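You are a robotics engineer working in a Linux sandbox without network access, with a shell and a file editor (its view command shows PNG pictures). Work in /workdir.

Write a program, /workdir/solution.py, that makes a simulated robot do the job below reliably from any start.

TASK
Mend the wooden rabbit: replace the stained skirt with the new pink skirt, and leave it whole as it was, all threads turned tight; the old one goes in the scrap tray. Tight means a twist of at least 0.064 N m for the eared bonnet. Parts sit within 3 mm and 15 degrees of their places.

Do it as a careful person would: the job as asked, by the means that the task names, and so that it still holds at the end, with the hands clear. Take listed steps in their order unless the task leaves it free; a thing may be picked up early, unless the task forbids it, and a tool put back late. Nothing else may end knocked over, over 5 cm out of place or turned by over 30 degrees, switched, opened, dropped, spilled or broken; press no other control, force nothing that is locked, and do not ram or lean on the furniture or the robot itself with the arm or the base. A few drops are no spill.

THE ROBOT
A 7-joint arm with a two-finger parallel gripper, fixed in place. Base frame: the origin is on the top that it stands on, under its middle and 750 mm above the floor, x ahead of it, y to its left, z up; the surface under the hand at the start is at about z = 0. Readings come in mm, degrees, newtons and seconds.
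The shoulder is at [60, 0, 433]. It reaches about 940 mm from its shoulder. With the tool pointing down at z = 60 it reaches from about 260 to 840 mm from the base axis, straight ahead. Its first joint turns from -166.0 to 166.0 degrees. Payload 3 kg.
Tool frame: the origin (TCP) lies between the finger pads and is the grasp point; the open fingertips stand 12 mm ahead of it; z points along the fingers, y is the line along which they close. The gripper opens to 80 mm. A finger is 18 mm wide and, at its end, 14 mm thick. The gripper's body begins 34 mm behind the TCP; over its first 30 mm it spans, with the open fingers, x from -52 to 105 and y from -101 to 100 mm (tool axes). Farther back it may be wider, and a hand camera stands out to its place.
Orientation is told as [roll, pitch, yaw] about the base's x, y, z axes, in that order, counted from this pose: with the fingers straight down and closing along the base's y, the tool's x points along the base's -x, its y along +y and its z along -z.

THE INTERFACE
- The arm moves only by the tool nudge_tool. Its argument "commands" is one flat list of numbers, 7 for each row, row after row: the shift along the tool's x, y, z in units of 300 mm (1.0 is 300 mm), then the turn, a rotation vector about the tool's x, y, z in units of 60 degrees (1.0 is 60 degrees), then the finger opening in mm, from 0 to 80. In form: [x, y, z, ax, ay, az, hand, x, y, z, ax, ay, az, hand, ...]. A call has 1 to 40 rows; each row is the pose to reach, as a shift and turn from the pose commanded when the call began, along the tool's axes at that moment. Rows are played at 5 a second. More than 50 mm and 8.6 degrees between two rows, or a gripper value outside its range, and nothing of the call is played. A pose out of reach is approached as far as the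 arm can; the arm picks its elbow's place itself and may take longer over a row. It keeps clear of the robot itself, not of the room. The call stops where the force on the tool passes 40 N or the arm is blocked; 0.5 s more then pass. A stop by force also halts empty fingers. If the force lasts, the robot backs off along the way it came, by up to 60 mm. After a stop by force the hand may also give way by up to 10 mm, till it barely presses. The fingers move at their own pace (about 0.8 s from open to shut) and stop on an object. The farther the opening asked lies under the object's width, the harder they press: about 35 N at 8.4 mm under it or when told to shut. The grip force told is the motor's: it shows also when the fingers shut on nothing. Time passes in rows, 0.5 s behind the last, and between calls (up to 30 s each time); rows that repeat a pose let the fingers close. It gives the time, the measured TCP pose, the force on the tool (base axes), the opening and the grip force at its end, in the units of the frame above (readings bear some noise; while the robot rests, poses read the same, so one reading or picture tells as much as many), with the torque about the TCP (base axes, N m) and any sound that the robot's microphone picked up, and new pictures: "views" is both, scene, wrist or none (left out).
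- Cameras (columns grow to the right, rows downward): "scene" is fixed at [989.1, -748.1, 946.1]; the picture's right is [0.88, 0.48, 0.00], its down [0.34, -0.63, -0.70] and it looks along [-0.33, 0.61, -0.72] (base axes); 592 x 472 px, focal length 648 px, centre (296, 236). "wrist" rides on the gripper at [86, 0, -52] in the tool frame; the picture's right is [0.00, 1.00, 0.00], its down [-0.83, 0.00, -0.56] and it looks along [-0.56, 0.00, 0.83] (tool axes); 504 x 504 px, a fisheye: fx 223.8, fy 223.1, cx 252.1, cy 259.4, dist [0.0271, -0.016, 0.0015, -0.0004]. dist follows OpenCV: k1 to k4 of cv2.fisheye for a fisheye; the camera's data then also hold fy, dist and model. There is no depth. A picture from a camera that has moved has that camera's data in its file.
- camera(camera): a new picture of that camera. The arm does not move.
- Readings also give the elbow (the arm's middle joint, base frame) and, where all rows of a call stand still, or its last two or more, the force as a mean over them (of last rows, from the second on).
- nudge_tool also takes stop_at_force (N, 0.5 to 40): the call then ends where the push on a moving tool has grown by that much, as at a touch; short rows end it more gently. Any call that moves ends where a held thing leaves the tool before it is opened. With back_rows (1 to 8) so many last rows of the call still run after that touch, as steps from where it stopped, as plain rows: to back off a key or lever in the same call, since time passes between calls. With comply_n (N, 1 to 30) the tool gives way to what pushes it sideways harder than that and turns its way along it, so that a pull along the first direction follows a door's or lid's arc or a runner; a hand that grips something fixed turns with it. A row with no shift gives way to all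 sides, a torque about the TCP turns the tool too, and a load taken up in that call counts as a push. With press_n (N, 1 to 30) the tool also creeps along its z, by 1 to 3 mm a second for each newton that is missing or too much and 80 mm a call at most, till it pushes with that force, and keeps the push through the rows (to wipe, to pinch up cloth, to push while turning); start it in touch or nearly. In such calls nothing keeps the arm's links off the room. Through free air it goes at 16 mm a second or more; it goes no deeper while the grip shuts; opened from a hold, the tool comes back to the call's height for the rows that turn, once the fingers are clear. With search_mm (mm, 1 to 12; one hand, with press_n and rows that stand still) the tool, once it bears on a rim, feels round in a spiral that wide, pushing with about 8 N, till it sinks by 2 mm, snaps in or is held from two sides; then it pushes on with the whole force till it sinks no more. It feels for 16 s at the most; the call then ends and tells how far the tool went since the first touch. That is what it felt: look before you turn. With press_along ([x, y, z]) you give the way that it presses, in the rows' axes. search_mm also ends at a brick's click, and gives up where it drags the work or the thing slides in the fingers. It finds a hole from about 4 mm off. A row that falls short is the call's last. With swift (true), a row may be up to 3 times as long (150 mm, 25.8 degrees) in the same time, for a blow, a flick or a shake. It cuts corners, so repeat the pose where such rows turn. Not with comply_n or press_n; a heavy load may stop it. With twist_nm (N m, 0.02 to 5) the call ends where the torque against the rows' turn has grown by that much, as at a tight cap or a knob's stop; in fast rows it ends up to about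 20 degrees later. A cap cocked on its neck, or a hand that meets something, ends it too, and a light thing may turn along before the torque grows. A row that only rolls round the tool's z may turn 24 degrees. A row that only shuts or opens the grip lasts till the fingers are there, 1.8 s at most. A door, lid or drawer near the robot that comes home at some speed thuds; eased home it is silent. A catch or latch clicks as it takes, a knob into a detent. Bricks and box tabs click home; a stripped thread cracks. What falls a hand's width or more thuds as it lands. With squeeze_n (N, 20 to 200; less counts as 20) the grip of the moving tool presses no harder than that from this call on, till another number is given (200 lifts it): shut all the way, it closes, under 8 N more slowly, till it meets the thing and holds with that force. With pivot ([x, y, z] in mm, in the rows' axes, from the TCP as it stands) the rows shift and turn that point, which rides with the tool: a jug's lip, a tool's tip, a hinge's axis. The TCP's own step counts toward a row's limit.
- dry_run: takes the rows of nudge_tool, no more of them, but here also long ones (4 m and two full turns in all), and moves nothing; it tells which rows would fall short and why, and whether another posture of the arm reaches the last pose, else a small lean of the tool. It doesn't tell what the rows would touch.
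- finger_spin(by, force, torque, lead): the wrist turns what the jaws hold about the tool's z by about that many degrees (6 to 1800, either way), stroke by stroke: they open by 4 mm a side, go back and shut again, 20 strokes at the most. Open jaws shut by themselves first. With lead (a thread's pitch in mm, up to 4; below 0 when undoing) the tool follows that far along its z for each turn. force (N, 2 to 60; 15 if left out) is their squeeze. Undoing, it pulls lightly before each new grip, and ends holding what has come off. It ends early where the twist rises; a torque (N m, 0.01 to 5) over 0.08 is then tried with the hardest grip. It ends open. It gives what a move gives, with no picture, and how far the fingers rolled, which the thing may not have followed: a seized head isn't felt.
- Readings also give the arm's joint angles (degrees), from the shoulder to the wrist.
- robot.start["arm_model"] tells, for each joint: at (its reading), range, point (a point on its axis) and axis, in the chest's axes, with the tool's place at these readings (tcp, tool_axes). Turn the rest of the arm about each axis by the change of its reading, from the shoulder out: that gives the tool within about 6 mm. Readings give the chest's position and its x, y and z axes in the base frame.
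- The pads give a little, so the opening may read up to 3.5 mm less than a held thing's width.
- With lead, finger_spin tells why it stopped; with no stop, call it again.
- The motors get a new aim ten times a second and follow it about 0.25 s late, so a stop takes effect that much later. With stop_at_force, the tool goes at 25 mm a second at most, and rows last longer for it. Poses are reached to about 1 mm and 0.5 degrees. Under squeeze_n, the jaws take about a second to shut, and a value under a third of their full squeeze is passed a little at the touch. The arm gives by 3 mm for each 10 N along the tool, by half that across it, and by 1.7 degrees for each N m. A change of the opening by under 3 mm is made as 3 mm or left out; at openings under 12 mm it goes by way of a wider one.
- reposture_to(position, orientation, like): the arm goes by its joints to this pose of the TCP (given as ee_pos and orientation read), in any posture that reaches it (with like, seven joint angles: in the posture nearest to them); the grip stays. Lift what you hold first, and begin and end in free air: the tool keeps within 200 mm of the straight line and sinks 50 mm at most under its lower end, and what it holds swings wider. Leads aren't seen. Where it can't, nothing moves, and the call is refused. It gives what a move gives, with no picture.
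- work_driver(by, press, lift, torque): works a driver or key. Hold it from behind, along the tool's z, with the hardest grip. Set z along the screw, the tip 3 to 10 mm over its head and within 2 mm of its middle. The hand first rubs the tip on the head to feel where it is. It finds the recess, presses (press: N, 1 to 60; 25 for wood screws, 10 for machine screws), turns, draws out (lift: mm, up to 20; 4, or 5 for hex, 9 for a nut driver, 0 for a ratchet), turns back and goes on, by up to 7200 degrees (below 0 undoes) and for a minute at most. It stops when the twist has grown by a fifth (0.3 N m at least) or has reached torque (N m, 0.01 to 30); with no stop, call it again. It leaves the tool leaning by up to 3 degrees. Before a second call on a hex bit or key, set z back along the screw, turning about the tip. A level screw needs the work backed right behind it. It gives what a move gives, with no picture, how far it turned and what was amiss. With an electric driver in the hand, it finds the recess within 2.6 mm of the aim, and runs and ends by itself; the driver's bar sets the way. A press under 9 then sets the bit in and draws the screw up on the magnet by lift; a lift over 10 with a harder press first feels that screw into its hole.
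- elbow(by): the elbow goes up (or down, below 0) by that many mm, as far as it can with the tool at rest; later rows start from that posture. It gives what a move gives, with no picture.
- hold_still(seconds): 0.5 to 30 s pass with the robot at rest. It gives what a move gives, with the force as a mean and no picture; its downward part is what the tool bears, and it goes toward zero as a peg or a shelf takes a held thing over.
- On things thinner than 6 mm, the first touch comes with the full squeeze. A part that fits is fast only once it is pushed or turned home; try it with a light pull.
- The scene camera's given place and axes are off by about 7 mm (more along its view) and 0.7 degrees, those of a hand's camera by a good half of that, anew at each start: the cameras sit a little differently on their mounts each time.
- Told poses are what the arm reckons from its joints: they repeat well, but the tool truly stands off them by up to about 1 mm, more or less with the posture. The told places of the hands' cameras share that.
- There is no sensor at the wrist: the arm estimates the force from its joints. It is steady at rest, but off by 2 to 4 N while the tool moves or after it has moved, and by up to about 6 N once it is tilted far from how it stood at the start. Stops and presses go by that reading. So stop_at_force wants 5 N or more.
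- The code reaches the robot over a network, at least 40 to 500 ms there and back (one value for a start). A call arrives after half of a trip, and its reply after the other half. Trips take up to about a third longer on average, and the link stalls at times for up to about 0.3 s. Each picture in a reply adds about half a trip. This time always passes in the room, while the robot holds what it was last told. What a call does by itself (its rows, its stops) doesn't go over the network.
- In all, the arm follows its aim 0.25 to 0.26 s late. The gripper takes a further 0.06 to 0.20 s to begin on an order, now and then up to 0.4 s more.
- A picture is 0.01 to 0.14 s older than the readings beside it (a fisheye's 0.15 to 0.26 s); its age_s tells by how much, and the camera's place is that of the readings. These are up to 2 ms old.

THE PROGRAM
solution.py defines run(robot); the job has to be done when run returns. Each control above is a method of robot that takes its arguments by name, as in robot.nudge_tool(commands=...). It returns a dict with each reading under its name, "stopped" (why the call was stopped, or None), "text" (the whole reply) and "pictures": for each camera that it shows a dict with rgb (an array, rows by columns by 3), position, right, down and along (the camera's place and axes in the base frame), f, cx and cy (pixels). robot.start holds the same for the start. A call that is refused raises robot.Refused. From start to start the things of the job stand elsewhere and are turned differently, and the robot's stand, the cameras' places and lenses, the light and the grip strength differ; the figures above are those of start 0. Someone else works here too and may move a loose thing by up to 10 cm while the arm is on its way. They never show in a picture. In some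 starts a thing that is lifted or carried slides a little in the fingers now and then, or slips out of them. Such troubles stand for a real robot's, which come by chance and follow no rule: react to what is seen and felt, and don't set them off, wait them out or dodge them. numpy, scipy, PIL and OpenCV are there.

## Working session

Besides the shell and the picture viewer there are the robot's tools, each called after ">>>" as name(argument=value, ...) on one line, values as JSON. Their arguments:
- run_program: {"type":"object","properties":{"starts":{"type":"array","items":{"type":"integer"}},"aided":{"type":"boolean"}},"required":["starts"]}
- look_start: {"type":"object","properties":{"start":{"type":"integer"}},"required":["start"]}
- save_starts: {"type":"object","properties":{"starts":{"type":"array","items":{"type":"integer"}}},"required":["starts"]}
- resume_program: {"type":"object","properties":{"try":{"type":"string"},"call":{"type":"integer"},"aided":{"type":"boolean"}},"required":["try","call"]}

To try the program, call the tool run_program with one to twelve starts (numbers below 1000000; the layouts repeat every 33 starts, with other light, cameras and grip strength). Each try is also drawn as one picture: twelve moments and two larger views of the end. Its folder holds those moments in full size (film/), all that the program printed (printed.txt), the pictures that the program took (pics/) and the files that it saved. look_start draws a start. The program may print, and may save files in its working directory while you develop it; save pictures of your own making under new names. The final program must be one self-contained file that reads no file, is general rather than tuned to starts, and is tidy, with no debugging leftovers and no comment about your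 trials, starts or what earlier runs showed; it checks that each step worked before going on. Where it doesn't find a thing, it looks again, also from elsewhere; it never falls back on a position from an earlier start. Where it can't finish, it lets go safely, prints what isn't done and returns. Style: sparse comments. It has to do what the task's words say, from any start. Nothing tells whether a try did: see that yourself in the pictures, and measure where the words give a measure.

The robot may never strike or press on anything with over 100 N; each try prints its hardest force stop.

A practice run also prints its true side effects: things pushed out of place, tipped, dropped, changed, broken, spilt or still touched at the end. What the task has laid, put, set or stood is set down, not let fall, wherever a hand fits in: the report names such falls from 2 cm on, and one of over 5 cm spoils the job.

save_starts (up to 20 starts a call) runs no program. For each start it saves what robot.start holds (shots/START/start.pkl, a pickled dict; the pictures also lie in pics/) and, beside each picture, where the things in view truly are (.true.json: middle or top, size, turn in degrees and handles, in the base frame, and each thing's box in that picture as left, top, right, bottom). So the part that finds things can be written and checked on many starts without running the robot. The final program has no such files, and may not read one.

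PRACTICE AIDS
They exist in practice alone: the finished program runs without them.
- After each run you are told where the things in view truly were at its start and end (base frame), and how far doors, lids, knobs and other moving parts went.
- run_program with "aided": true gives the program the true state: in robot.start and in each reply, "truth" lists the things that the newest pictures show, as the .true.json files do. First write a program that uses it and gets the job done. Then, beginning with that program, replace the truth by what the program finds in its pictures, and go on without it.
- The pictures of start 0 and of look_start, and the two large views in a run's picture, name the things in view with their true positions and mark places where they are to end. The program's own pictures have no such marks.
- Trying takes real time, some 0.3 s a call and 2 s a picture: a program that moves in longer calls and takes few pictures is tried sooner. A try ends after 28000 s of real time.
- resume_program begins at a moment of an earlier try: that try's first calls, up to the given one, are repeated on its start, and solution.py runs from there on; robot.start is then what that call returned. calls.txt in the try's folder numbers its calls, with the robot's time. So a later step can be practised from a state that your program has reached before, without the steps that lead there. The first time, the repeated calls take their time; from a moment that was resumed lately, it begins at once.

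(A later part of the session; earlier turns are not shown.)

```bash
cd /workdir; wc -l src/*; cat src/80_job.py 2>/dev/null || cat src/80_job*
```

```text
    62 src/00_head.py
   103 src/10_kin.py
   124 src/12_shapes.py
    83 src/15_view.py
   236 src/17_fit.py
   163 src/20_arm.py
    95 src/30_room.py
   126 src/40_plan.py
   134 src/50_ways.py
   219 src/60_bench.py
   258 src/70_look.py
   388 src/80_job.py
  1991 total


# ---------------------------------------------------------------- the job

PITCH, THREAD, PRESS, STEPS = 1.0, 1080, 1.3, 200
RISE = PITCH * THREAD / 360
FEELERS = [np.zeros(3), *(2 * ray(np.arange(0, 360, 60))), *(4 * ray(np.arange(15, 360, 36)))]


class Job(Scout):
    """`turns` is how many degrees the bonnet is screwed on, `heading` which way the rabbit faced at first."""

    def __init__(self, robot):
        super().__init__(robot)
        self.turns, self.heading, self.drags_left, self.turn_backs_left = THREAD, 0, 4, 2
        self.upset = self.fit_grip = self.scrapped = self.tight = self.unchecked = False

    def work(self):
        troubles = []
        for _ in range(STEPS):
            try:
                if not self.step():
                    return
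            except Trouble as trouble:
                print(f"Setback: {trouble}.")
                troubles.append(str(trouble))
                if self.way and not self.lost and not isinstance(trouble, Slip):
                    self.planner.failed.append(self.way)
                if self.stack and isinstance(trouble, Bump):
                    self.lose(self.stand)
                self.upset, self.way = True, None
                if troubles[-6:].count(troubles[-1]) == 6:
                    break
        raise Trouble("too much went wrong")

    def step(self):
        """Does what comes next; tells whether there was anything to do."""
        if self.upset:
            self.recover()
        elif not self.stack:
            self.survey()
            self.wrong, self.heading = self.stack[1], self.stand.facing
        elif self.lost:
            self.find(self.lost[-1])
        elif self.held and self.fit_grip and self.held.name == "stained skirt":
            self.scrap()
        elif self.held and self.fit_grip and self.held.name == self.next_part():
            self.put_on()
        elif self.held:
            self.park()
        elif self.unchecked:
            self.inspect()
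        elif self.drags_left and self.named("stained skirt") in self.stack and not self.pink_steps()[0]:
            self.drags_left -= 1
            self.drag(self.named("pink skirt"))
        elif self.wrong in self.stack:
            self.take_off(self.stack[-1])
        elif self.next_part():
            self.fetch(self.named(self.next_part()))
        elif not self.tight and self.turn_backs_left and 10 < wrap(self.heading - self.stand.facing) < 45:
            self.turn_back()
        elif not self.tight:
            self.tighten()
        else:
            return False
        return True

    def next_part(self):
        if self.wrong in self.stack or len(self.stack) > len(ORDER):
            return None
        return ORDER[len(self.stack) - 1] if self.scrapped else "stained skirt"

    def recover(self):
        """Sees whether the part is still in the hand, and takes the hand up into free air."""
        arm = self.arm
        arm.wait(1)
        self.track()
        if self.held and arm.width < arm.least:
            self.lose(self.held)
            self.held = None
        if self.held and self.held.name == "bodice" and arm.width < 2 * arm.least - 3:
            self.fit_grip = False  # it has twisted off its shoulders
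        if not self.held:
            arm.least = -1
            arm.fingers(max(arm.opening, 66))
        self.upset = False
        clear = max([ABOVE] + [thing.p[2] + thing.height + 20 for thing in self.stack if thing.footprint(arm.p) < 50])
        if arm.p[2] < clear - 3:
            with suppress(OutOfReach):
                arm.reach(at(arm.p, clear), force=9)

    def find(self, thing):
        if thing.name in ("stand", "tray"):
            self.find_fixture(thing)
        elif self.find_part(thing) and self.wrong not in self.stack and (thing.name == "stained skirt" or self.askew(thing)):
            self.wrong = thing
        self.lost.remove(thing)
        self.blind.append((thing.p, self.missed_from))
        self.missed_from = np.zeros(3)

    def askew(self, part):
        return part.name not in ROUND and abs(wrap(part.facing - self.stand.facing)) > 10

    def pinch(self, name, width):
        self.arm.fingers(0)
        if abs(self.arm.width - width) > 4 if width else self.arm.width < 4:
            raise Trouble(f"the fingers missed the {name}")

    def grasp(self, part, fit_grip=True):
        """Shuts the fingers on the part, which they centre."""
        arm, across = self.arm, self.arm.tool[:, 1]
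        sideways = part.name == "bodice" and abs(across @ part.R[:, 0]) > 0.7
        try:
            self.pinch(part.name, fit_grip and (BODICE_DEPTH if sideways else PARTS[part.name].width))
        except Trouble:
            self.lost += [part] * (part in self.loose)
            raise
        part.shift(at(across, 0) * (across @ (arm.tcp - part.middle)))
        (self.stack if part in self.stack else self.loose).remove(part)
        self.held, self.grip, self.fit_grip = part, Grip.of(part, arm.tcp, arm.tool), fit_grip
        arm.least = 0.5 * arm.width
        self.wrong = None if part is self.wrong else self.wrong

    def put(self, onto, pose):
        """Counts the held part as standing at the pose."""
        self.adopt([self.held], [pose])
        onto.append(self.held)
        self.held, self.arm.least = None, -1

    def descend(self, grip, part, slide=0, thing=None):
        """Goes down to just over the grip on the part, which lies as the thing does that is measured on the way."""
        arm, thing = self.arm, thing or part
        for stage in (0, 1):
            before = thing.copy()
            self.locate([thing])
            if part is not thing:
                part.shift(thing.p - before.p)
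            way = table_way(grip, part, slide=slide)
            arm.move(at(way.p[stage], arm.p[2]), way.R[0])
            arm.reach(way.p[1] if stage == 0 else way.p[2] + 3 * UP if part is thing else way.p[2] + 12 * UP)
        return way

    def lift_away(self, slide=0):
        arm = self.arm
        if slide:
            arm.reach(arm.p + 4 * UP - slide * ahead(arm.R))
        arm.reach(at(arm.p, 80))
        arm.move(at(arm.p, HOVER))

    def fetch(self, part):
        arm, others = self.arm, self.besides(part)
        ways = [] if part.name == "stained skirt" else self.fit_ways(part, others, self.onward_ways(part))
        free = [] if ways and ways[0].cost < 22 else self.free_ways(part, others)
        if not ways and not free:
            return self.drag(part)
        fit_grip = not free or part.name == "stained skirt" and part.tilt < 1
        grip, _, slide = self.go(free or ways).choice
        arm.fingers(PARTS[part.name].opening if fit_grip else 76)
        way = self.descend(grip, part, slide)
        if arm.feel(way.p[2], step=1.5, force=5):
            arm.move(arm.p + 0.7 * UP)
        self.grasp(part, fit_grip)
        self.lift_away(slide)

    def drag(self, part):
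        arm = self.arm
        grip, goal, slide = self.go(self.drag_ways(part, self.besides(part))).choice
        arm.fingers(BAND_OPENING)
        arm.reach(self.descend(grip, part, slide).p[2])
        self.lose(part)
        arm.fingers(HOOK_OPENING, squeeze=20)
        arm.reach(*grip.on(goal), force=12)
        self.adopt([part], [goal])
        arm.fingers(BAND_OPENING)
        self.lift_away()

    def park(self):
        arm, part = self.arm, self.held
        self.check_grip(self.look())
        ways = [] if self.fit_grip else self.regrip_ways(part, self.grip)
        planned = self.go(ways or self.foresee(self.parking_ways(part, self.grip, self.things)))
        seen = self.check_grip(self.look())
        pose = landing(part, self.grip, np.degrees(np.arctan2(-arm.R[2, 2], arm.R[2, 0])) + np.arange(-6, 7))[1]
        pose.shift(at(planned.choice[1].middle, 0), turn(bearing(ahead(arm.R)) * UP))
        p, R = self.grip.on(pose)
        arm.move(at(p, HOVER), R)
        arm.lower(p, 8 if seen else 45)
        arm.move(arm.p + 0.7 * UP)
        self.put(self.loose, stood_up(pose) if pose.tilt < 70 else pose)
        self.lost += [part] * (pose.tilt > PARTS[part.name].safe_tilt / 2 or not (self.fit_grip or part.name in ROUND))
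        arm.fingers(PARTS[part.name].opening if self.fit_grip else 76)
        self.lift_away()
        if not self.lost:
            self.locate([part])

    def scrap(self):
        arm, part, tray = self.arm, self.held, self.named("tray")
        self.check_grip(self.look())
        ways = self.tray_ways(part, self.grip)
        self.fit_grip = bool(ways)
        pose = self.go(ways).choice[1].copy()
        self.descend(self.grip, pose, thing=tray)
        arm.lower(self.grip.on(pose)[0], 8)
        self.put(self.loose, stood_up(pose, TRAY_FLOOR))
        arm.fingers(63)
        self.lift_away()
        self.locate([part], slack=18)
        self.scrapped |= part.name == "stained skirt"

    def over_rod(self, part, grips=None, spins=(0,)):
        """Takes the hand over the rod, measuring the rabbit on the way. Gives the way down and its choices."""
        arm = self.arm
        grip, facing, window = self.go(self.rod_ways(part, grips, spins)).choice
        facing -= self.stand.facing
        if not self.held:
            arm.fingers(PARTS[part.name].opening)
        for stage in (0, 1):
            view = self.look()
            if self.held:
                self.fit_grip = self.check_grip(view) and self.held.tilt < 25
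                if not self.fit_grip:
                    raise Trouble(f"the {part.name} has slid in the fingers")
                grip = self.grip
            self.locate(self.stack, [view])
            way = rod_way(part.name, grip, self.stand, facing + self.stand.facing, window)
            arm.move(way.p[stage], way.R[0])
            if stage == 0:
                arm.reach(way.p[1])
        return way

    def screw(self, way, angle, press=PRESS):
        """Turns the gripped bonnet in strokes. Pressing on it keeps the stand from turning along."""
        arm, bonnet, sense, roll = self.arm, self.stack[-1], np.sign(angle), -way.choice[2]
        while angle:
            if 90 - sense * roll < min(abs(angle), 30):
                arm.fingers(PARTS["bonnet"].opening)
                arm.roll(-180 * sense, rate=20)
                roll -= 180 * sense
                self.pinch("bonnet", PARTS["bonnet"].width)
            stroke = sense * min(abs(angle), 100 - sense * roll)
            arm.roll(stroke, press, PITCH, 8 if abs(angle) > 60 else 3)
            bonnet.shift(PITCH * stroke / 360 * UP, turn(stroke * UP), bonnet.p)
            angle, roll, self.turns = angle - stroke, roll + stroke, max(self.turns - stroke, 0)

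    def grip_bonnet(self):
        way = self.over_rod(self.stack[-1])
        self.arm.reach(way.p[2] + PITCH * (THREAD - self.turns) / 360 * UP)
        self.arm.settle()
        self.pinch("bonnet", PARTS["bonnet"].width)
        self.tight, self.unchecked = False, True
        return way

    def leave_rod(self, way):
        arm = self.arm
        arm.reach(at(arm.p, ABOVE))
        arm.move(arm.p, way.R[0])
        arm.move(way.p[0])

    def take_off(self, part):
        arm = self.arm
        if part.name != "bonnet":
            way = self.over_rod(part)
            arm.reach(way.p[-1])
            self.grasp(part)
            return self.leave_rod(way)
        way = self.grip_bonnet()
        self.screw(way, self.turns + 40 if self.turns else 180)
        low, wrong = arm.p, self.wrong
        self.grasp(part)
        arm.move(at(low, ABOVE), step=2)
        lifted, view = [thing.copy().shift((ABOVE - low[2] - 1) * UP) for thing in self.stack], self.look()
        if self.match([view], lifted, NUDGED / 8)[0] > self.match([view], self.stack, NUDGED / 8)[0]:
            arm.move(low - PRESS * UP, step=1)
            self.put(self.stack, Thing(part.name, at(self.stand.p, PARTS[part.name].seat + RISE), part.facing))
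            self.wrong = wrong
            raise Trouble("the bonnet is still on its thread")
        self.leave_rod(way)

    def thread(self, p):
        """Feels the held part's hole onto the rod; at p the part would stand on the rod's tip."""
        arm = self.arm
        arm.settle()
        touches = [p[2] - 1.5]
        for offset in FEELERS:
            arm.move(p + offset + 4 * UP)
            for rubbed in (False, True):
                if rubbed:
                    arm.wiggle(at(p + offset, arm.tcp[2] - 2))
                arm.feel(p + offset - 12 * UP, step=1.5, force=5)
                if arm.tcp[2] < np.median(touches) - 3.5:
                    return offset
                touches.append(arm.tcp[2])
            arm.move(at(arm.p, p[2] + 4))
        self.fit_grip = False
        raise Trouble(f"the {self.held.name} would not go onto the rod")

    def put_on(self):
        arm, part = self.arm, self.held
        self.check_grip(self.look())
        spins = ANY_SIDE if part.name in ROUND else (0,)
        if not self.rod_ways(part, [self.grip], spins):
            self.fit_grip = False
            return
        way = self.over_rod(part, [self.grip], spins)
        facing = way.choice[1]
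        offset = self.thread(self.grip.on(Thing(part.name, at(self.stand.p, ROD), facing))[0])
        pose = Thing(part.name, at(self.stand.p, PARTS[part.name].seat), facing)
        if part.name == "bonnet":
            arm.lower(way.p[2] + offset + RISE * UP)
            self.put(self.stack, pose.shift(RISE * UP))
            self.turns, self.unchecked = 0, True
            self.screw(way, 40 - THREAD)
        else:
            for p, R in zip(way.p[2:-1], way.R[2:-1]):
                arm.reach(p + offset, R, force=9, squeeze_n=20 if part.name == "pink skirt" else 200)
            arm.lower(way.p[-1] + offset)
            self.put(self.stack, pose)
            self.unchecked = part.name == "head"
        arm.fingers(PARTS[part.name].opening)
        self.leave_rod(way)

    def turn_back(self):
        """Lifts the rabbit a little by its bonnet and undoes the turn that the screwing has given it."""
        self.turn_backs_left -= 1
        way = self.grip_bonnet()
        angle, turns = wrap(self.heading - self.stand.facing) + 4, self.turns
        self.screw(way, angle, press=-5)
        self.turns = turns
        for part in self.stack[:-1]:
            part.shift(0, turn(angle * UP), part.p)
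        self.arm.fingers(PARTS["bonnet"].opening)
        self.leave_rod(way)

    def tighten(self):
        """Turns the bonnet home. It is tight once it drags the whole rabbit round against the table's friction."""
        bonnet, facing, owed = self.stack[-1], self.stand.facing, THREAD - self.turns
        owed += wrap(bonnet.facing - facing - owed, 180)
        owed += 180 * (owed < -16)
        self.turns = THREAD - owed
        way = self.grip_bonnet()
        self.screw(way, 40 - owed if owed > 60 else -max(owed, 0) - 11)
        self.arm.fingers(PARTS["bonnet"].opening)
        self.leave_rod(way)
        self.inspect()
        self.tight = owed <= 60 and wrap(facing - self.stand.facing) > 5.5
        if not self.tight:
            raise Trouble("the bonnet is not tight yet")
        if self.askew(bonnet) and self.wrong not in self.stack:
            self.wrong = bonnet

    def inspect(self):
        """Measures the rabbit from all sides; a part that sits askew or too high has to be put on again."""
        views = self.tour(at(self.stand.p, 90), (BESIDE,) * 3 + (LOW,), 90)
        self.locate(self.stack, views)
        for part in [part for part in self.stack if part.name not in ROUND]:
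            if part.name == "head" and part is not self.stack[-1]:
                part.R = self.stand.R  # the bonnet's brim hides its face
                continue
            score, pose = self.seated(views, part)
            if score:
                part.R = pose.R
                if part.name in ("bodice", "head") and self.wrong not in self.stack:
                    self.wrong = part if self.askew(part) or abs(pose.p[2] - PARTS[part.name].seat) > 2.5 else None
        self.unchecked = False

    def give_up(self):
        """Sets down what the hand holds, on the table or else in the tray, and tells what is left undone."""
        self.wrong = None
        for set_down in (self.park, self.scrap, self.park):
            try:
                self.recover()
                if self.held:
                    set_down()
            except Trouble as trouble:
                print(f"Setback while clearing the hand: {trouble}.")
        on = [part.name for part in self.stack[1:]]
        undone = [f"the {name} is not on the rabbit" for name in ORDER if name not in on]
        undone += ["the stained skirt is not in the tray"] * (not self.scrapped) + ["the bonnet is not tight"] * (not self.tight)
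        print("Not done: " + ("; ".join(undone) or "the rabbit has not been checked") + ".")


def run(robot):
    job = Job(robot)
    try:
        job.work()
    except Trouble as trouble:
        print(f"Giving up: {trouble}.")
        job.give_up()
```

```bash
cd /workdir; cat src/70_look.py
```

```text
# ---------------------------------------------------------------- keeping track of things

# Places for the hand camera to look from: how far beside the thing, and how high.
HIGH, LOW, BESIDE = ((120, 620), (300, 600)), ((110, 428), (240, 413)), ((180, 300),)
NEAR, CLOSE = ((130, 225), (170, 205)), ((135, 150), (165, 170))
GAZES = ((0, 90), (0, 105), (180, 55), (180, 40), (90, 60), (270, 60))
# How freely a fit may shift (mm) and turn (degrees) a thing.
UPRIGHT, NUDGED, TUMBLED = np.array([8, 8, 0, 0, 0, 10]), np.array([8, 8, 0, 0, 0, 3]), np.array([5, 5, 2, 10, 10, 10])
IN_HAND, ON_ROD = np.array([3, 0.5, 3, 0.7, 4, 5]), np.array([0.5, 0.5, 2, 0, 0, 10])


class Scout(Bench):
    def __init__(self, robot):
        self.robot, arm = robot, Arm(robot)
        super().__init__(arm, Room(np.zeros(3), np.array(robot.start["pictures"]["scene"]["position"])))
        self.first = View(robot.start["pictures"]["wrist"], arm.cast), arm.tcp, arm.tool
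        self.lost, self.blind, self.missed_from, self.way = [], [], np.zeros(3), None

    def go(self, ways):
        """Takes the hand to the beginning of the best of the ways that it can get to."""
        for self.way in cheapest(ways)[:15]:
            goal, load = self.way.q[0], 45 * bool(self.held)
            routes = (self.planner.route(goal, self.things, load, inland) for inland in (35, 0, -999)[0 if load else 2:])
            route = next(filter(None, routes), None)
            try:
                for q in route or ():
                    self.arm.reposture(q)
            except self.robot.Refused:
                continue
            if route:
                return self.way
        raise Trouble("the arm finds no clear way")

    def tour(self, centre, tiers, spread=330):
        """One view from each of the tiers, so that they show as much as can be of the place round the centre."""
        arm, (first, p, R) = self.arm, self.first
        ways = []
        for tier in set(tiers):
            for side, (reach, height), (spin, dip) in product(range(0, 360, 30), tier, GAZES):
                tool, lens = aim(side + spin, dip), at(centre, height) + reach * ray(side)
                ways.append(make_way((lens, tier), 0, [(lens - tool @ CAMERA, tool)]))
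        ways = [way for way in ways if way.p[0, 2] > 90]
        ways = self.planner.rank(ways, self.things, load=45 * bool(self.held), limit=300, least=18)
        probes = (square(420, 60).reshape(-1, 1, 3) + np.outer((40, 150, 260), UP)).reshape(-1, 3) * spread / 330
        need = np.exp(-(np.linalg.norm(probes[:, :2] + 0.3 * spread * unit(centre[:2]), axis=1) / spread) ** 2)
        probes += centre
        sights = [first.sample(first.open, (probes[None] - way.p[0]) @ way.R[0] @ R.T + p)[1][0]
                  * unit(way.choice[0] - probes)[:, 2] ** 2 for way in ways]
        taken, views = [], []

        def cost(way, sight, tier):
            novelty = min((np.linalg.norm(way.choice[0] - old.choice[0]) / min(200, 1.5 * spread)
                           + np.linalg.norm(rotvec(way.R[0] @ old.R[0].T)) / 90 for old in taken), default=0)
            travel = np.abs(way.q[0] - arm.q).max() / 150 + np.linalg.norm(way.q[0] - arm.q) / 400
            strain = 6 * np.exp(-arm.kin.margin(way.q[0]) / 7)
            line = np.linspace(centre + 25 * UP, way.choice[0], 30)[3:]
            hidden = (self.room.heights[self.room.cells(line)] > line[:, 2]).any() and spread < 200
            return (9 * (way.choice[1] != tier) + 5 * hidden + self.planner.shunned(way.q) + travel + strain
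                    - novelty - 6 * sight @ need / need.sum())

        for tier in tiers:
            for way, sight in zip(ways, sights):
                way.cost = cost(way, sight, tier)
            taken.append(self.go(ways))
            need *= 1 - 0.6 * next(sight for way, sight in zip(ways, sights) if way is taken[-1])
            views.append(self.look())
        return views

    def scene(self):
        picture = self.robot.camera(camera="scene")["pictures"]["scene"]
        return View(picture, colour_cast(picture))

    def survey(self):
        """Finds the rabbit, the pink skirt and the tray, corrects the hand camera's mount and maps the rest."""
        rabbit = [Thing("stand", np.zeros(3))] + [Thing(name, PARTS[name].seat * UP) for name in ("stained skirt", *ORDER[1:])]
        pink, tray = Thing("pink skirt", np.zeros(3)), Thing("tray", np.zeros(3))
        views, mount = [self.first[0]], self.arm.mount
        for attempt in range(3):
            search([self.scene()], rabbit, np.zeros(3), 950)
            self.room = self.planner.room = Room(rabbit[0].p, self.room.lens)
            views += self.tour(rabbit[0].p, (HIGH,) * 4 + (LOW,) * 3)
            reach = 450 + 200 * attempt
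            if search(views, rabbit, rabbit[0].p, reach - 300) > 0.24 and search(views, [pink], rabbit[0].p, reach, rabbit) > 0.24:
                fit(views, [rabbit, [pink]], UPRIGHT, mount=mount, windows=(8, 5, 4, 3))
                if search(views, [tray], rabbit[0].p, reach, [*rabbit, pink]) > 0.4:
                    if fit(views, [rabbit, [pink], [tray]], UPRIGHT, mount=mount, windows=(4, 3, 2)).min() > 0.5:
                        self.stack, self.loose = rabbit, [pink, tray]
                        self.room.chart(views, [rabbit[0], pink, tray])
                        views += self.tour(at(rabbit[0].p, 70), (BESIDE,) * 3, 90)
                        fit(views, [rabbit, [pink], [tray]], UPRIGHT, mount=mount, windows=(5, 3, 2, 2))
                        return
            views, mount[:] = [], 0
        raise Trouble("the rabbit, the pink skirt and the tray were not all found")

    def track(self):
        if self.held:
            self.held.R = self.arm.tool @ self.grip.R.T
            self.held.p = self.arm.tcp - self.held.R @ self.grip.p

    def look(self):
        view = self.arm.look()
        self.track()
        return view

    def hiders(self, group):
        names = [thing.name for thing in group]
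        return [thing for thing in [*self.things, self.held] if thing and thing.name not in names]

    def match(self, views, group, play, windows=(8, 5, 3, 2), frame=np.eye(3)):
        """Fits copies of the group to the views. Gives them with a score from 0 to 2, by outline and by colour."""
        trial, others = [thing.copy() for thing in group], self.hiders(group)
        outline = fit(views, [trial], play, others, windows=windows, frame=frame)[0]
        colour = resemblance(views, trial, others)[0]
        return (outline + colour) * (outline > 0.5 and colour > 0.15), trial

    @staticmethod
    def adopt(group, trial):
        for thing, new in zip(group, trial):
            thing.p, thing.R = new.p, new.R

    def shows(self, view, group):
        sketch = Sketch(view, group, self.hiders(group), size=50)
        return (sketch.mine & sketch.open).sum() > 0.25 * sketch.whole

    def lose(self, thing):
        self.lost = [other for other in self.lost if other is not thing] + [thing]

    def locate(self, group, views=None, slack=10):
        """Measures the group's place unless it is hidden; it counts as lost if it isn't about where it was.

        If it was missed from here before and then found in the same place, something unknown hides it."""
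        views = [view for view in views or [self.look()] if self.shows(view, group)]
        if not views:
            return
        score, trial = self.match(views, group, NUDGED, (10, 6, 3, 2))
        if score and np.linalg.norm(trial[0].p - group[0].p) <= slack:
            self.adopt(group, trial)
        elif len(views) > 1 or not any(np.linalg.norm(group[0].p - p) < 4 and np.linalg.norm(views[0].origin - lens) < 40
                                       for p, lens in self.blind):
            self.missed_from = views[0].origin
            self.lose(group[0])
            raise Trouble(f"the {group[0].name} is not where it was")

    def find_fixture(self, thing):
        """Looks for the rabbit or the tray round where it was."""
        group = self.stack if thing is self.stand else [thing]
        views = self.tour(thing.p, (LOW,) * 3, 220)
        trial = [member.copy() for member in group]
        search(views, trial, thing.p, 200, self.hiders(group))
        score, trial = self.match(views, trial, UPRIGHT)
        if not score:
            raise Trouble(f"the {thing.name} is not in sight")
        self.adopt(group, trial)

    def seated(self, views, part):
        """The score and pose of the part on its seat, facing the way that is most like the views."""
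        if part is self.stand:
            trials = [Thing(part.name, part.p, part.facing + spin) for spin in (-12, 0, 12)]
        else:
            seat = at(self.stand.p, PARTS[part.name].seat)
            trials = likest(views, part, [seat], attitudes(part, [0], 30), self.hiders([part]), 0, 1)
            rivals = [trial for trial in trials if abs(wrap(trial.facing - trials[0].facing)) > 90]
            trials = trials[:2] + rivals[:1] + [Thing(part.name, seat, part.facing)] * (part in self.stack)
        score, (pose,) = max((self.match(views, [trial], ON_ROD, (5, 3, 2)) for trial in trials), key=lambda m: m[0])
        return score, self.right_way_round(views, pose)

    def right_way_round(self, views, part):
        """A bonnet's front is told by the pink insides of its ears alone."""
        def pinkness(pose):
            return sum(weight ** 2 * (view.sample(view.tone[..., 0] + view.tone[..., 1], points[None])[0].mean() - 0.2)
                       for view in views for colour, weight, points in Sketch(view, [pose], self.hiders([part])).patches()
                       if colour == PINK)

        return max(part, part.copy().shift(0, turn(180 * part.R[:, 2]), part.p), key=pinkness) if part.name == "bonnet" else part

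    def dropped(self, views, part, centre, reach):
        """Scores and rough poses for the part on the table, however it lies; the likeliest first."""
        taken = [thing for thing in self.loose if thing.name != "tray"]
        axes = [*attitudes(part, [0, 180], 120), *attitudes(part, [np.median(LYING[part.name])], 60)]
        trials = []
        for colour in part.colours:
            places = [self.floor(p) for p in sightings(views, part, colour, centre, reach, 16)
                      if self.room.inland[self.room.cells(p)] > -20 and all(thing.footprint(p) > 5 for thing in taken)]
            trials += [likest(views, part, [place], axes, self.hiders([part]), 30, 5)[0] for place in places[:5]]
        return sorted(((self.likeness(views, trial), trial) for trial in trials), key=lambda m: -m[0])

    def likeness(self, views, part):
        return resemblance(views, [part], self.hiders([part]), rim=False)[0]

    def head_matches(self, views, place, others):
        """Scores and poses for the head, which is placed as a ball first and then turned by its marks."""
        ball = likest(views, Thing("ball", place), [place], [np.eye(3)], others, 12, 2)[0]
        fit(views, [[ball]], TUMBLED * (1, 1, 1, 0, 0, 0), others)
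        for marks, R in head_attitudes(views, ball.middle):
            head = Thing("head", ball.middle - 20 * UP).shift(0, R, ball.middle)
            score, pose = self.match(views, [head], TUMBLED / 2, (4, 3, 2))
            yield score and max(score + 0.3 * marks, 0.1), pose

    def lying(self, views, part):
        """The score and pose of a part whose place on the table is roughly known."""
        place, others, matches = self.floor(part.middle), self.hiders([part]), []
        if part.name == "head":
            matches += self.head_matches(views, place, others)
        else:
            for group, count in (([0], 3), ([180] * (part.name not in ("bonnet", "collar")), 2), (LYING[part.name], 6)):
                trials = likest(views, part, [place], attitudes(part, group, 30), others, 18, 3)
                matches += [self.match(views, [trial], TUMBLED) for trial in trials[:count]]
        score, (pose,) = max(matches, key=lambda m: m[0])
        if pose.tilt < 10 or pose.tilt > 170 and part.name == "collar":
            _, (pose,) = self.match(views, [Thing(part.name, self.floor(pose.middle), pose.facing)], UPRIGHT, (4, 3, 2))
        return score, self.right_way_round(views, pose)

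    def find_part(self, part):
        """Looks for a part that has dropped or been moved. Tells whether it is on the rod."""
        if part in self.loose:
            self.loose.remove(part)
        centre, views = at(part.middle, 0), []
        next_up = len(self.stack) <= len(ORDER) and PARTS[part.name].seat == PARTS[ORDER[len(self.stack) - 1]].seat
        for tiers, reach in (((LOW,) * 3, 220), ((HIGH,) * 3 + (LOW,) * 2, 480)):
            views += self.tour(centre, tiers, min(reach, 330))
            self.locate(self.stack, views)
            on_rod, seated = self.seated(views, part) if next_up else (0, part)
            guesses = [guess for guess in self.dropped(views, part, centre, reach) if guess[0] > 0.1][:2]
            if on_rod and all(self.likeness(views, seated) > 0.8 * like for like, _ in guesses):
                self.adopt([part], [seated])
                self.stack.append(part)
                return True
            for _, rough in guesses:
                self.loose.append(rough)
                try:
                    score, pose = self.lying(self.tour(at(rough.middle, 0), (NEAR,) + (CLOSE,) * 3, 60), rough)
                finally:
                    self.loose.remove(rough)
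                if score:
                    self.adopt([part], [pose])
                    self.loose.append(part)
                    return False
        raise Trouble(f"the {part.name} is not in sight")

    def check_grip(self, view):
        """Measures how the held part sits in the fingers, where it may slide and swivel. Tells whether it was seen."""
        tcp, tool = self.arm.tcp, self.arm.tool
        play = IN_HAND * (0.05 if self.held.name == "head" else 1, 1, 1, 1, 1, 1)  # a ball's outline tells little of its distance

        def trial(slide, swivel):
            part = self.held.copy().shift(-slide * UP, turn(swivel * tool[:, 1]), tcp)
            score, pose = self.match([view], [part], play, (12, 8, 4, 3), np.stack([ahead(tool), tool[:, 1], UP], 1))
            return score - 0.1 * bool(slide or swivel), pose

        score, pose = trial(0, 0)
        if score < 1.3:
            score, pose = max((trial(*slip) for slip in product((0, 8, 17, 27, 38), range(-40, 41, 10))), key=lambda m: m[0])
        if score > 0:
            self.adopt([self.held], pose)
            self.grip = Grip.of(self.held, tcp, tool)
        return score > 0
```

```bash
cd /workdir; cat src/60_bench.py src/50_ways.py
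```

```text
# ---------------------------------------------------------------- where things are, and where they can go

def cheapest(ways):
    return sorted(ways, key=lambda way: way.cost)


def distinct(ways):
    """The cheapest way for each choice."""
    return cheapest({way.choice: way for way in cheapest(ways)[::-1]}.values())


def anneal(costs, clashes, chains=150):
    """Seeks one option for each step so that their costs and clashes sum up low.

    Tells for each option of the first step what it adds to the later steps' costs, at best."""
    random = np.random.default_rng(0)
    picks = [random.integers(len(options), size=chains) for options in costs]
    both = {**clashes, **{(j, i): clash.T for (i, j), clash in clashes.items()}}

    def clashing(step):
        return sum((clash[picks[i]] for (i, j), clash in both.items() if j == step), np.zeros((chains, len(costs[step]))))

    for heat, step in product(np.geomspace(6, 0.05, 30), range(len(costs))):
        totals = costs[step] + clashing(step)
        picks[step] = (totals - heat * random.gumbel(size=totals.shape)).argmin(1)
    later = sum(options[pick] for options, pick in zip(costs[1:], picks[1:]))
    later = later + sum(clash[picks[i], picks[j]] for (i, j), clash in clashes.items() if i)
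    extras = (later[:, None] + clashing(0)).min(0)
    return extras - extras.min()


class Bench:
    """The rabbit as it stands (`stack`), the things on the table (`loose`) and the part in the hand.

    `wrong` is the lowest part that has to come off the rod."""

    def __init__(self, arm, room):
        self.arm, self.room, self.planner = arm, room, Planner(arm, room)
        self.stack, self.loose, self.held, self.grip, self.wrong = [], [], None, None, None

    @property
    def stand(self):
        return self.stack[0]

    @property
    def things(self):
        return self.stack + self.loose

    def named(self, name):
        return next(thing for thing in [*self.things, self.held] if thing and thing.name == name)

    def besides(self, part):
        return [thing for thing in self.things if thing.name != part.name]

    def scrap_heap(self):
        """The stained skirt where it is to end."""
        return Thing("stained skirt", at(self.named("tray").p, TRAY_FLOOR))

    def floor(self, p):
        """The point under p on the table, in the tray or on the stand's base."""
        return at(p, TRAY_FLOOR * (self.named("tray").footprint(p) < 0) + 9 * (self.stand.footprint(p) < 0))

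    def rod_ways(self, part, grips=None, spins=(0,)):
        """Ways to the part's seat. A round part may be spun from the way it should face."""
        facing = part.facing if part in self.stack else self.stand.facing
        windows = range(-90, 91, 30) if part.name == "bonnet" else (0,)
        ways = [rod_way(part.name, grip, self.stand, facing + spin, window, 6 * (spin and part.name == "collar"))
                for grip in grips or GRIPS[part.name] for spin in spins for window in windows]
        for way in ways:  # a part that slips should not land by the table's edge
            behind = self.stand.p - np.outer((70, 150), ahead(way.R[0]))
            way.cost += 2 * np.exp(-self.room.brink[self.room.cells(behind)] / 50).sum()
        others = [thing for thing in self.loose if thing.name != part.name]
        return self.planner.rank(ways, others, PARTS[part.name].opening, self.stack)

    def table_ways(self, part, costs, others, opening=None, slides=(0, 45)):
        """Ways to a part on the table, for the grips that have a cost."""
        ways = [table_way(grip, part, cost, slide) for grip, cost in costs.items() for slide in slides]
        return self.planner.rank(ways, others, opening or PARTS[part.name].opening, limit=50 + len(ways) // 30)

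    def free_ways(self, part, others):
        ways = []
        for cramped in (False, True):
            if not ways or ways[0].cost > 10:
                ways = cheapest(ways + self.table_ways(part, {grip: grip.cost for grip in free_grips(part, cramped)}, others, 76))
        return ways

    def onward_ways(self, part):
        """For each grip, its ways to the rod."""
        onward = {}
        for way in self.rod_ways(part):
            onward.setdefault(way.choice[0], []).append(way)
        return onward

    def fit_ways(self, part, others, onward):
        """Ways to an upright part with a grip that also takes it onto the rod."""
        if part.tilt > 1 or not onward:
            return []
        if part.name == "pink skirt":
            return self.table_ways(part, dict.fromkeys(GRIPS[part.name], 0), others)
        costs = {grip: ways[0].cost for grip, ways in onward.items()}
        ways = self.table_ways(part, {**dict.fromkeys(GRIPS[part.name] * (part.name == "collar"), 12), **costs}, others)
        for way in ways:
            way.cost += min((np.abs(rod.q[0] - way.q[0])[:6].max() for rod in onward.get(way.choice[0], ())), default=0) / 120
        return cheapest(ways)

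    def drag_ways(self, part, others):
        """Ways to pull an upright skirt to a more open place, with the fingertips hooked round its band."""
        if "skirt" not in part.name or part.tilt > 1:
            return []
        tools = [aim(side, dip) for side in range(0, 360, 3) for dip in (40, 47, 52, 56, 60, 66)]
        hooks = {Grip(39 * UP + 3 * ahead(R) - R @ FINGERTIP, R): 0 for R in tools}
        reaches, ways = {way.choice[0]: way for way in self.table_ways(part, hooks, others, BAND_OPENING, (0, 15, 45))[::-1]}, []
        for heading in range(0, 360, 15):
            track = part.p + np.outer((0, 20, 40, 60), ray(heading))
            gaps, space = self.room.gaps(track + 5 * UP, part.radius, others), self.room.gaps(track + 70 * UP, 0, [self.stand])
            inland = self.room.inland[self.room.cells(track[-1])]
            if gaps.min() > min(gaps[0] - 1, 6) and space[-1] > space[0] + 15 and inland > part.radius:
                for (grip, reach), spin in product(reaches.items(), range(-30, 31, 6)):
                    goal = Thing(part.name, track[-1], part.facing + spin)
                    away = table_way(grip, goal)
                    if max(ray(heading) @ ahead(way.R[0]) for way in (reach, away)) < -0.15:
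                        ways.append(Way((grip, goal, reach.choice[2]), reach.cost - space[-1] / 10,
                                        np.vstack([reach.p, away.p[::-1]]), np.vstack([reach.R, away.R])))
        return self.planner.rank(ways, others, BAND_OPENING)

    def tray_ways(self, part, grip):
        """Ways to set the part into the tray; the hand may have to be steeper than it holds the part."""
        tray, ways = self.named("tray"), []
        for dip in (45, 55, 70, 90):
            cost, pose = landing(part, grip, [dip])
            for heading in ANY_SIDE if pose.tilt < PARTS[part.name].safe_tilt else ():
                ways.append(table_way(grip, pose.copy().shift(at(tray.p, TRAY_FLOOR), turn(heading * UP)), cost / 2))
        return self.planner.rank(ways, self.besides(part), 64)

    def parking_ways(self, part, grip, others):
        """Ways to bare places, from different sides and spread over the table."""
        others, opening = [*others, self.scrap_heap()], PARTS[part.name].opening
        places, space = self.room.grid[::2, ::2], self.room.inland[::2, ::2] - part.radius
        beside = np.min([thing.footprint(places) for thing in others], 0) - part.radius
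        costs = (tightness(beside) + tightness(space - 4)) / 2 + 3 * np.exp(-space / 35)
        costs += np.linalg.norm(places - self.stand.p, axis=-1) / 200
        costs += sum(9 * (np.linalg.norm(places - at(old.p[-1], 0), axis=-1) < 30) for old in self.planner.failed)
        free = (space > 4) & (beside > 8)
        picks = np.argsort(costs[free])[:1500]
        places, costs, upright = places[free][picks], costs[free][picks], landing(part, grip)[1]
        poses = [upright.copy().shift(0, turn(heading * UP)) for heading in range(0, 360, 10)]
        gaps = np.array([self.planner.hand_gaps(places + p, R, others, opening) for p, R in map(grip.on, poses)])
        options = np.argwhere(gaps > 2)[np.argsort((costs + tightness(gaps))[gaps > 2])]
        keys = np.c_[places[options[:, 1], :2], 10 * options[:, 0]]
        coarse, fine = (np.sort(np.unique(keys // size, axis=0, return_index=True)[1]) for size in ((40, 40, 120), (20, 20, 40)))
        options = options[list(dict.fromkeys([*coarse[:160], *fine]))[:240]]
        ways = [table_way(grip, poses[i].copy().shift(places[j]), costs[j]) for i, j in options]
        return self.planner.rank(ways, others, opening, load=part.radius, limit=240)

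    def laying_ways(self, part, grip):
        """Ways to lay the part on its side so that the next grip can stand it up."""
        ways, tried, others = [], [], self.besides(part)
        for way in self.foresee(self.parking_ways(part, grip, others)):
            pose = way.choice[1]
            lying = part.resting(at(pose.middle, 0), aim(bearing(pose.R[:, 2]), 0))
            if len(tried) < 30 and len(ways) < 9 and all(
                    np.linalg.norm(lying.p - old.p) > 40 or lying.R[:, 2] @ old.R[:, 2] < 0.8 for old in tried):
                tried.append(lying)
                ways += [replace(way, cost=way.cost + then.cost) for then in self.free_ways(lying, others)[:1]]
        return cheapest(ways)

    def regrip_ways(self, part, grip):
        """Ways to set the part down where it can be taken with a better grip."""
        pose, others = landing(part, grip)[1], self.besides(part)
        if pose.tilt > PARTS[part.name].safe_tilt:
            return self.laying_ways(part, grip)
        rods = distinct(self.rod_ways(part))
        if not rods:
            return []
        best = rods[0].choice[0]
        spins = {round(bearing(ahead(best.R)) - bearing(ahead(rod.choice[0].R))): rod.cost for rod in rods[::-1]}
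        spins = dict.fromkeys(range(0, 360, 20), 0) if part.name in ROUND else spins
        ways = []
        for then, (spin, cost) in product(distinct(self.foresee(self.parking_ways(part, best, others))), spins.items()):
            goal = then.choice[1]
            spun = turn((goal.facing + spin - stood_up(pose).facing) * UP)
            ways.append(table_way(grip, pose.copy().shift(at(goal.p, 0), spun), then.cost + cost))
        return self.planner.rank(ways, others, 76, load=part.radius, limit=120)

    def pink_steps(self):
        """The ways to take the pink skirt once the rod is bare; if it is hemmed in, also those to shift it."""
        pink = self.named("pink skirt")
        others = [self.stand, self.scrap_heap(), *(thing for thing in self.loose if thing is not pink)]
        ways = self.table_ways(pink, dict.fromkeys(GRIPS[pink.name], 0), others)
        return [ways] if ways else [self.free_ways(pink, others), self.parking_ways(pink, GRIPS[pink.name][0], others)]

    def foresee(self, ways):
        """Adds to ways that park the held part what its place will cost the steps to come."""
        if not ways or self.wrong not in self.stack:
            return ways
        steps, parks = [ways], [0]
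        for part in self.stack[self.stack.index(self.wrong):][::-1]:
            steps.append(self.rod_ways(part))
            if steps[-1] and part is not self.wrong:
                parks.append(len(steps))
                steps.append(self.parking_ways(part, steps[-1][0].choice[0], self.stack[:self.stack.index(part)] + self.loose))
        if self.wrong.name == "stained skirt":
            steps += [self.tray_ways(self.wrong, GRIPS[self.wrong.name][0]), *self.pink_steps(), self.rod_ways(self.named("pink skirt"))]
        steps = [distinct(step) for step in steps]
        clashes = {(i, j): self.planner.clashes([way.choice[1] for way in steps[i]], steps[j])
                   for i in parks for j in range(i + 1, len(steps)) if steps[i] and steps[j]}
        extras = anneal([np.array([way.cost for way in step] or [0]) for step in steps], clashes)
        extras = dict(zip((way.choice for way in steps[0]), extras))
        return cheapest(replace(way, cost=way.cost + extras[way.choice]) for way in ways)


def stood_up(pose, level=0):
    """The part as it stands once it has rocked onto its foot."""
    axis = pose.R[:, 2]
    upright = Thing(pose.name, at(pose.p, level))
    upright.R = turn(unit(np.cross(axis, UP)) * pose.tilt) @ pose.R
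    return upright


# ---------------------------------------------------------------- grips and ways

ROD, ABOVE, HOVER, TRAY_FLOOR, BAND_OPENING, HOOK_OPENING, BODICE_DEPTH = 171, 217, 150, 4, 60, 33, 34
ORDER = ("pink skirt", "bodice", "collar", "head", "bonnet")
ANY_SIDE = range(0, 360, 6)


@dataclass
class Handling:
    """How a part is handled on the rod: `dips` gives the TCP's height over its foot for each dip of the fingers."""
    seat: float
    width: float
    opening: float
    sides: list
    dips: dict
    skew_cost: float
    waist: float
    safe_tilt: float


def about(*angles):
    return [side + angle for side in (0, 180) for angle in angles]


PARTS = {
    "stained skirt": Handling(22, 54.7, 76, ANY_SIDE, {20: 21}, 0, waist=21, safe_tilt=38),
    "pink skirt": Handling(22, 54.7, 76, ANY_SIDE, {33: 21}, 0, waist=21, safe_tilt=38),
    "bodice": Handling(72, 49.5, 72, about(-10, 0, 10, 75, 90, 105), {40: 28}, 3, waist=27, safe_tilt=24),
    "collar": Handling(110, 43, 66, ANY_SIDE, {45: 15.5}, 0, waist=5, safe_tilt=40),
    "head": Handling(120, 44, 70, about(-30, -15, 0, 15, 30), dict.fromkeys((45, 60, 75, 90), 21.5), 0.7, waist=21, safe_tilt=14),
    "bonnet": Handling(161, 6, 50, about(90), {90: 39}, 0, waist=15, safe_tilt=42)}


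@dataclass(eq=False)
class Grip:
    """The tool's place and axes in a part's own axes."""
    p: np.ndarray
    R: np.ndarray
    cost: float = 0

    @staticmethod
    def of(part, p, R):
        return Grip((p - part.p) @ part.R, part.R.T @ R)

    def on(self, part):
        return part.p + part.R @ self.p, part.R @ self.R


def rod_grips(name):
    """The grips for a part on the rod. The head is best held from above, with its face toward the camera."""
    part = PARTS[name]
    for side, (dip, height) in product(part.sides, part.dips.items()):
        blind = name == "head" and abs(wrap(side)) > 90
        skew = min(part.skew_cost * (wrap(side, 180) / 20) ** 2, 3)
        yield Grip(height * UP, aim(side, dip), skew + (max(part.dips) - dip) / 15 + 3 * blind)


GRIPS = {name: list(rod_grips(name)) for name in PARTS}


def ahead(R):
    return np.cross(UP, R[:, 1])


def lowest(dip):
    """The TCP's height at which the hand meets the table."""
    return np.interp(dip, (20, 30, 34, 38, 60, 90, 116, 120), (34.4, 23.9, 19.3, 15.5, 15.1, 13, 16, 22))


def landing(part, grip, dips=range(21, 121, 2)):
    """The held part's most nearly upright pose on the table, with its cost, among the hand's dips."""
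    options = []
    for dip in dips:
        pose = part.resting(np.zeros(3), aim(0, dip) @ grip.R.T)
        drop = max(lowest(dip) - grip.on(pose)[0][2], 0)
        lean = pose.tilt / PARTS[part.name].safe_tilt
        options.append((drop + min(3 * lean ** 2, 7 + lean / 2), pose.shift(drop * UP)))
    return min(options, key=lambda option: option[0])


def free_grips(part, cramped):
    """Grips on a part that lies or stands anyhow, to set it down again as nearly upright as can be.

    In a cramped place it is taken with the fingertips, or with the hand rolled."""
    handling, lying = PARTS[part.name], 25 < part.tilt < 155
    headings = bearing(part.R[:, 2]) + np.array(about(-12, 0, 12)) if lying else part.facing + np.array(handling.sides)
    headings = ANY_SIDE if cramped and part.name == "head" else headings
    p = part.p + part.R[:, 2] * (handling.dips[90] if part.name == "bonnet" and not lying else handling.waist)
    extras = [(6, 0), (6, -12), (6, 12)] if cramped else [(-3 * lying, 0)]
    points, grips = SURFACES[part.name] @ part.R.T + part.p, []
    for heading, dip, (back, roll) in product(headings, (33, 45, 55, 65, 78, 90, 100, 110, 117), extras):
        R = aim(heading, dip) @ turn(roll * UP)
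        back = max(back, (lowest(dip) + abs(roll) / 1.5 + points[:, 2].min() + 1 - p[2]) / -R[2, 2],
                   -32 - ((points - p) @ R[:, 2]).min())
        if back < 16:
            grips.append(Grip.of(part, p - back * R[:, 2], R))
            grips[-1].cost = (landing(part, grips[-1], range(21, 121, 4))[0] + (max(back, 0) / 8) ** 2
                              + 5 * abs(R[:, 1] @ part.R[:, 2]))
    return grips


def make_way(choice, cost, poses):
    return Way(choice, cost, *(np.array(column) for column in zip(*poses)))


def table_way(grip, part, cost=0, slide=0):
    """Straight down to a part's place; with `slide`, down behind it and then on a slant."""
    p, R = grip.on(part)
    back = p - slide * ahead(R)
    poses = [(at(back, HOVER), R), (back + np.interp(slide, (0, 15, 45), (55, 25, 4)) * UP, R), (p, R)]
    return make_way((grip, part, slide), cost + bool(slide), poses)


def rod_way(name, grip, stand, facing, window=0, cost=0):
    """From a lookout behind the rod, over it, and down to the part's seat.

    For the bonnet the hand goes on to roll a quarter turn to either side of the angle `window`."""
    seat = PARTS[name].seat
    p, R = grip.on(Thing(name, at(stand.p, seat), facing))
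    top = at(p, max(ABOVE, p[2] - seat + ROD + 7))
    poses = [(top - (70 if R[2, 2] > -0.9 else 60) * ahead(R), R), (top, R)]
    if name == "bonnet":
        poses += [(p, turn(angle * UP) @ R) for angle in (0, window, window - 90, window, window + 90)]
    elif name == "pink skirt":
        # Steeply held, the camera would meet the rod: the hand swivels flat about the pads on the way down.
        flat = turn(R[:, 1] * (np.degrees(np.arcsin(-R[2, 2])) - 20))
        pads = at(p, seat + 12.5)
        low = pads + flat @ (p - pads)
        poses += [(at(p, 135), R), (at(low, 95), flat @ R), (low, flat @ R)]
    else:
        poses += [((top + p) / 2, R), (p, R)]
    return make_way((grip, facing, window), cost + grip.cost, poses)
```

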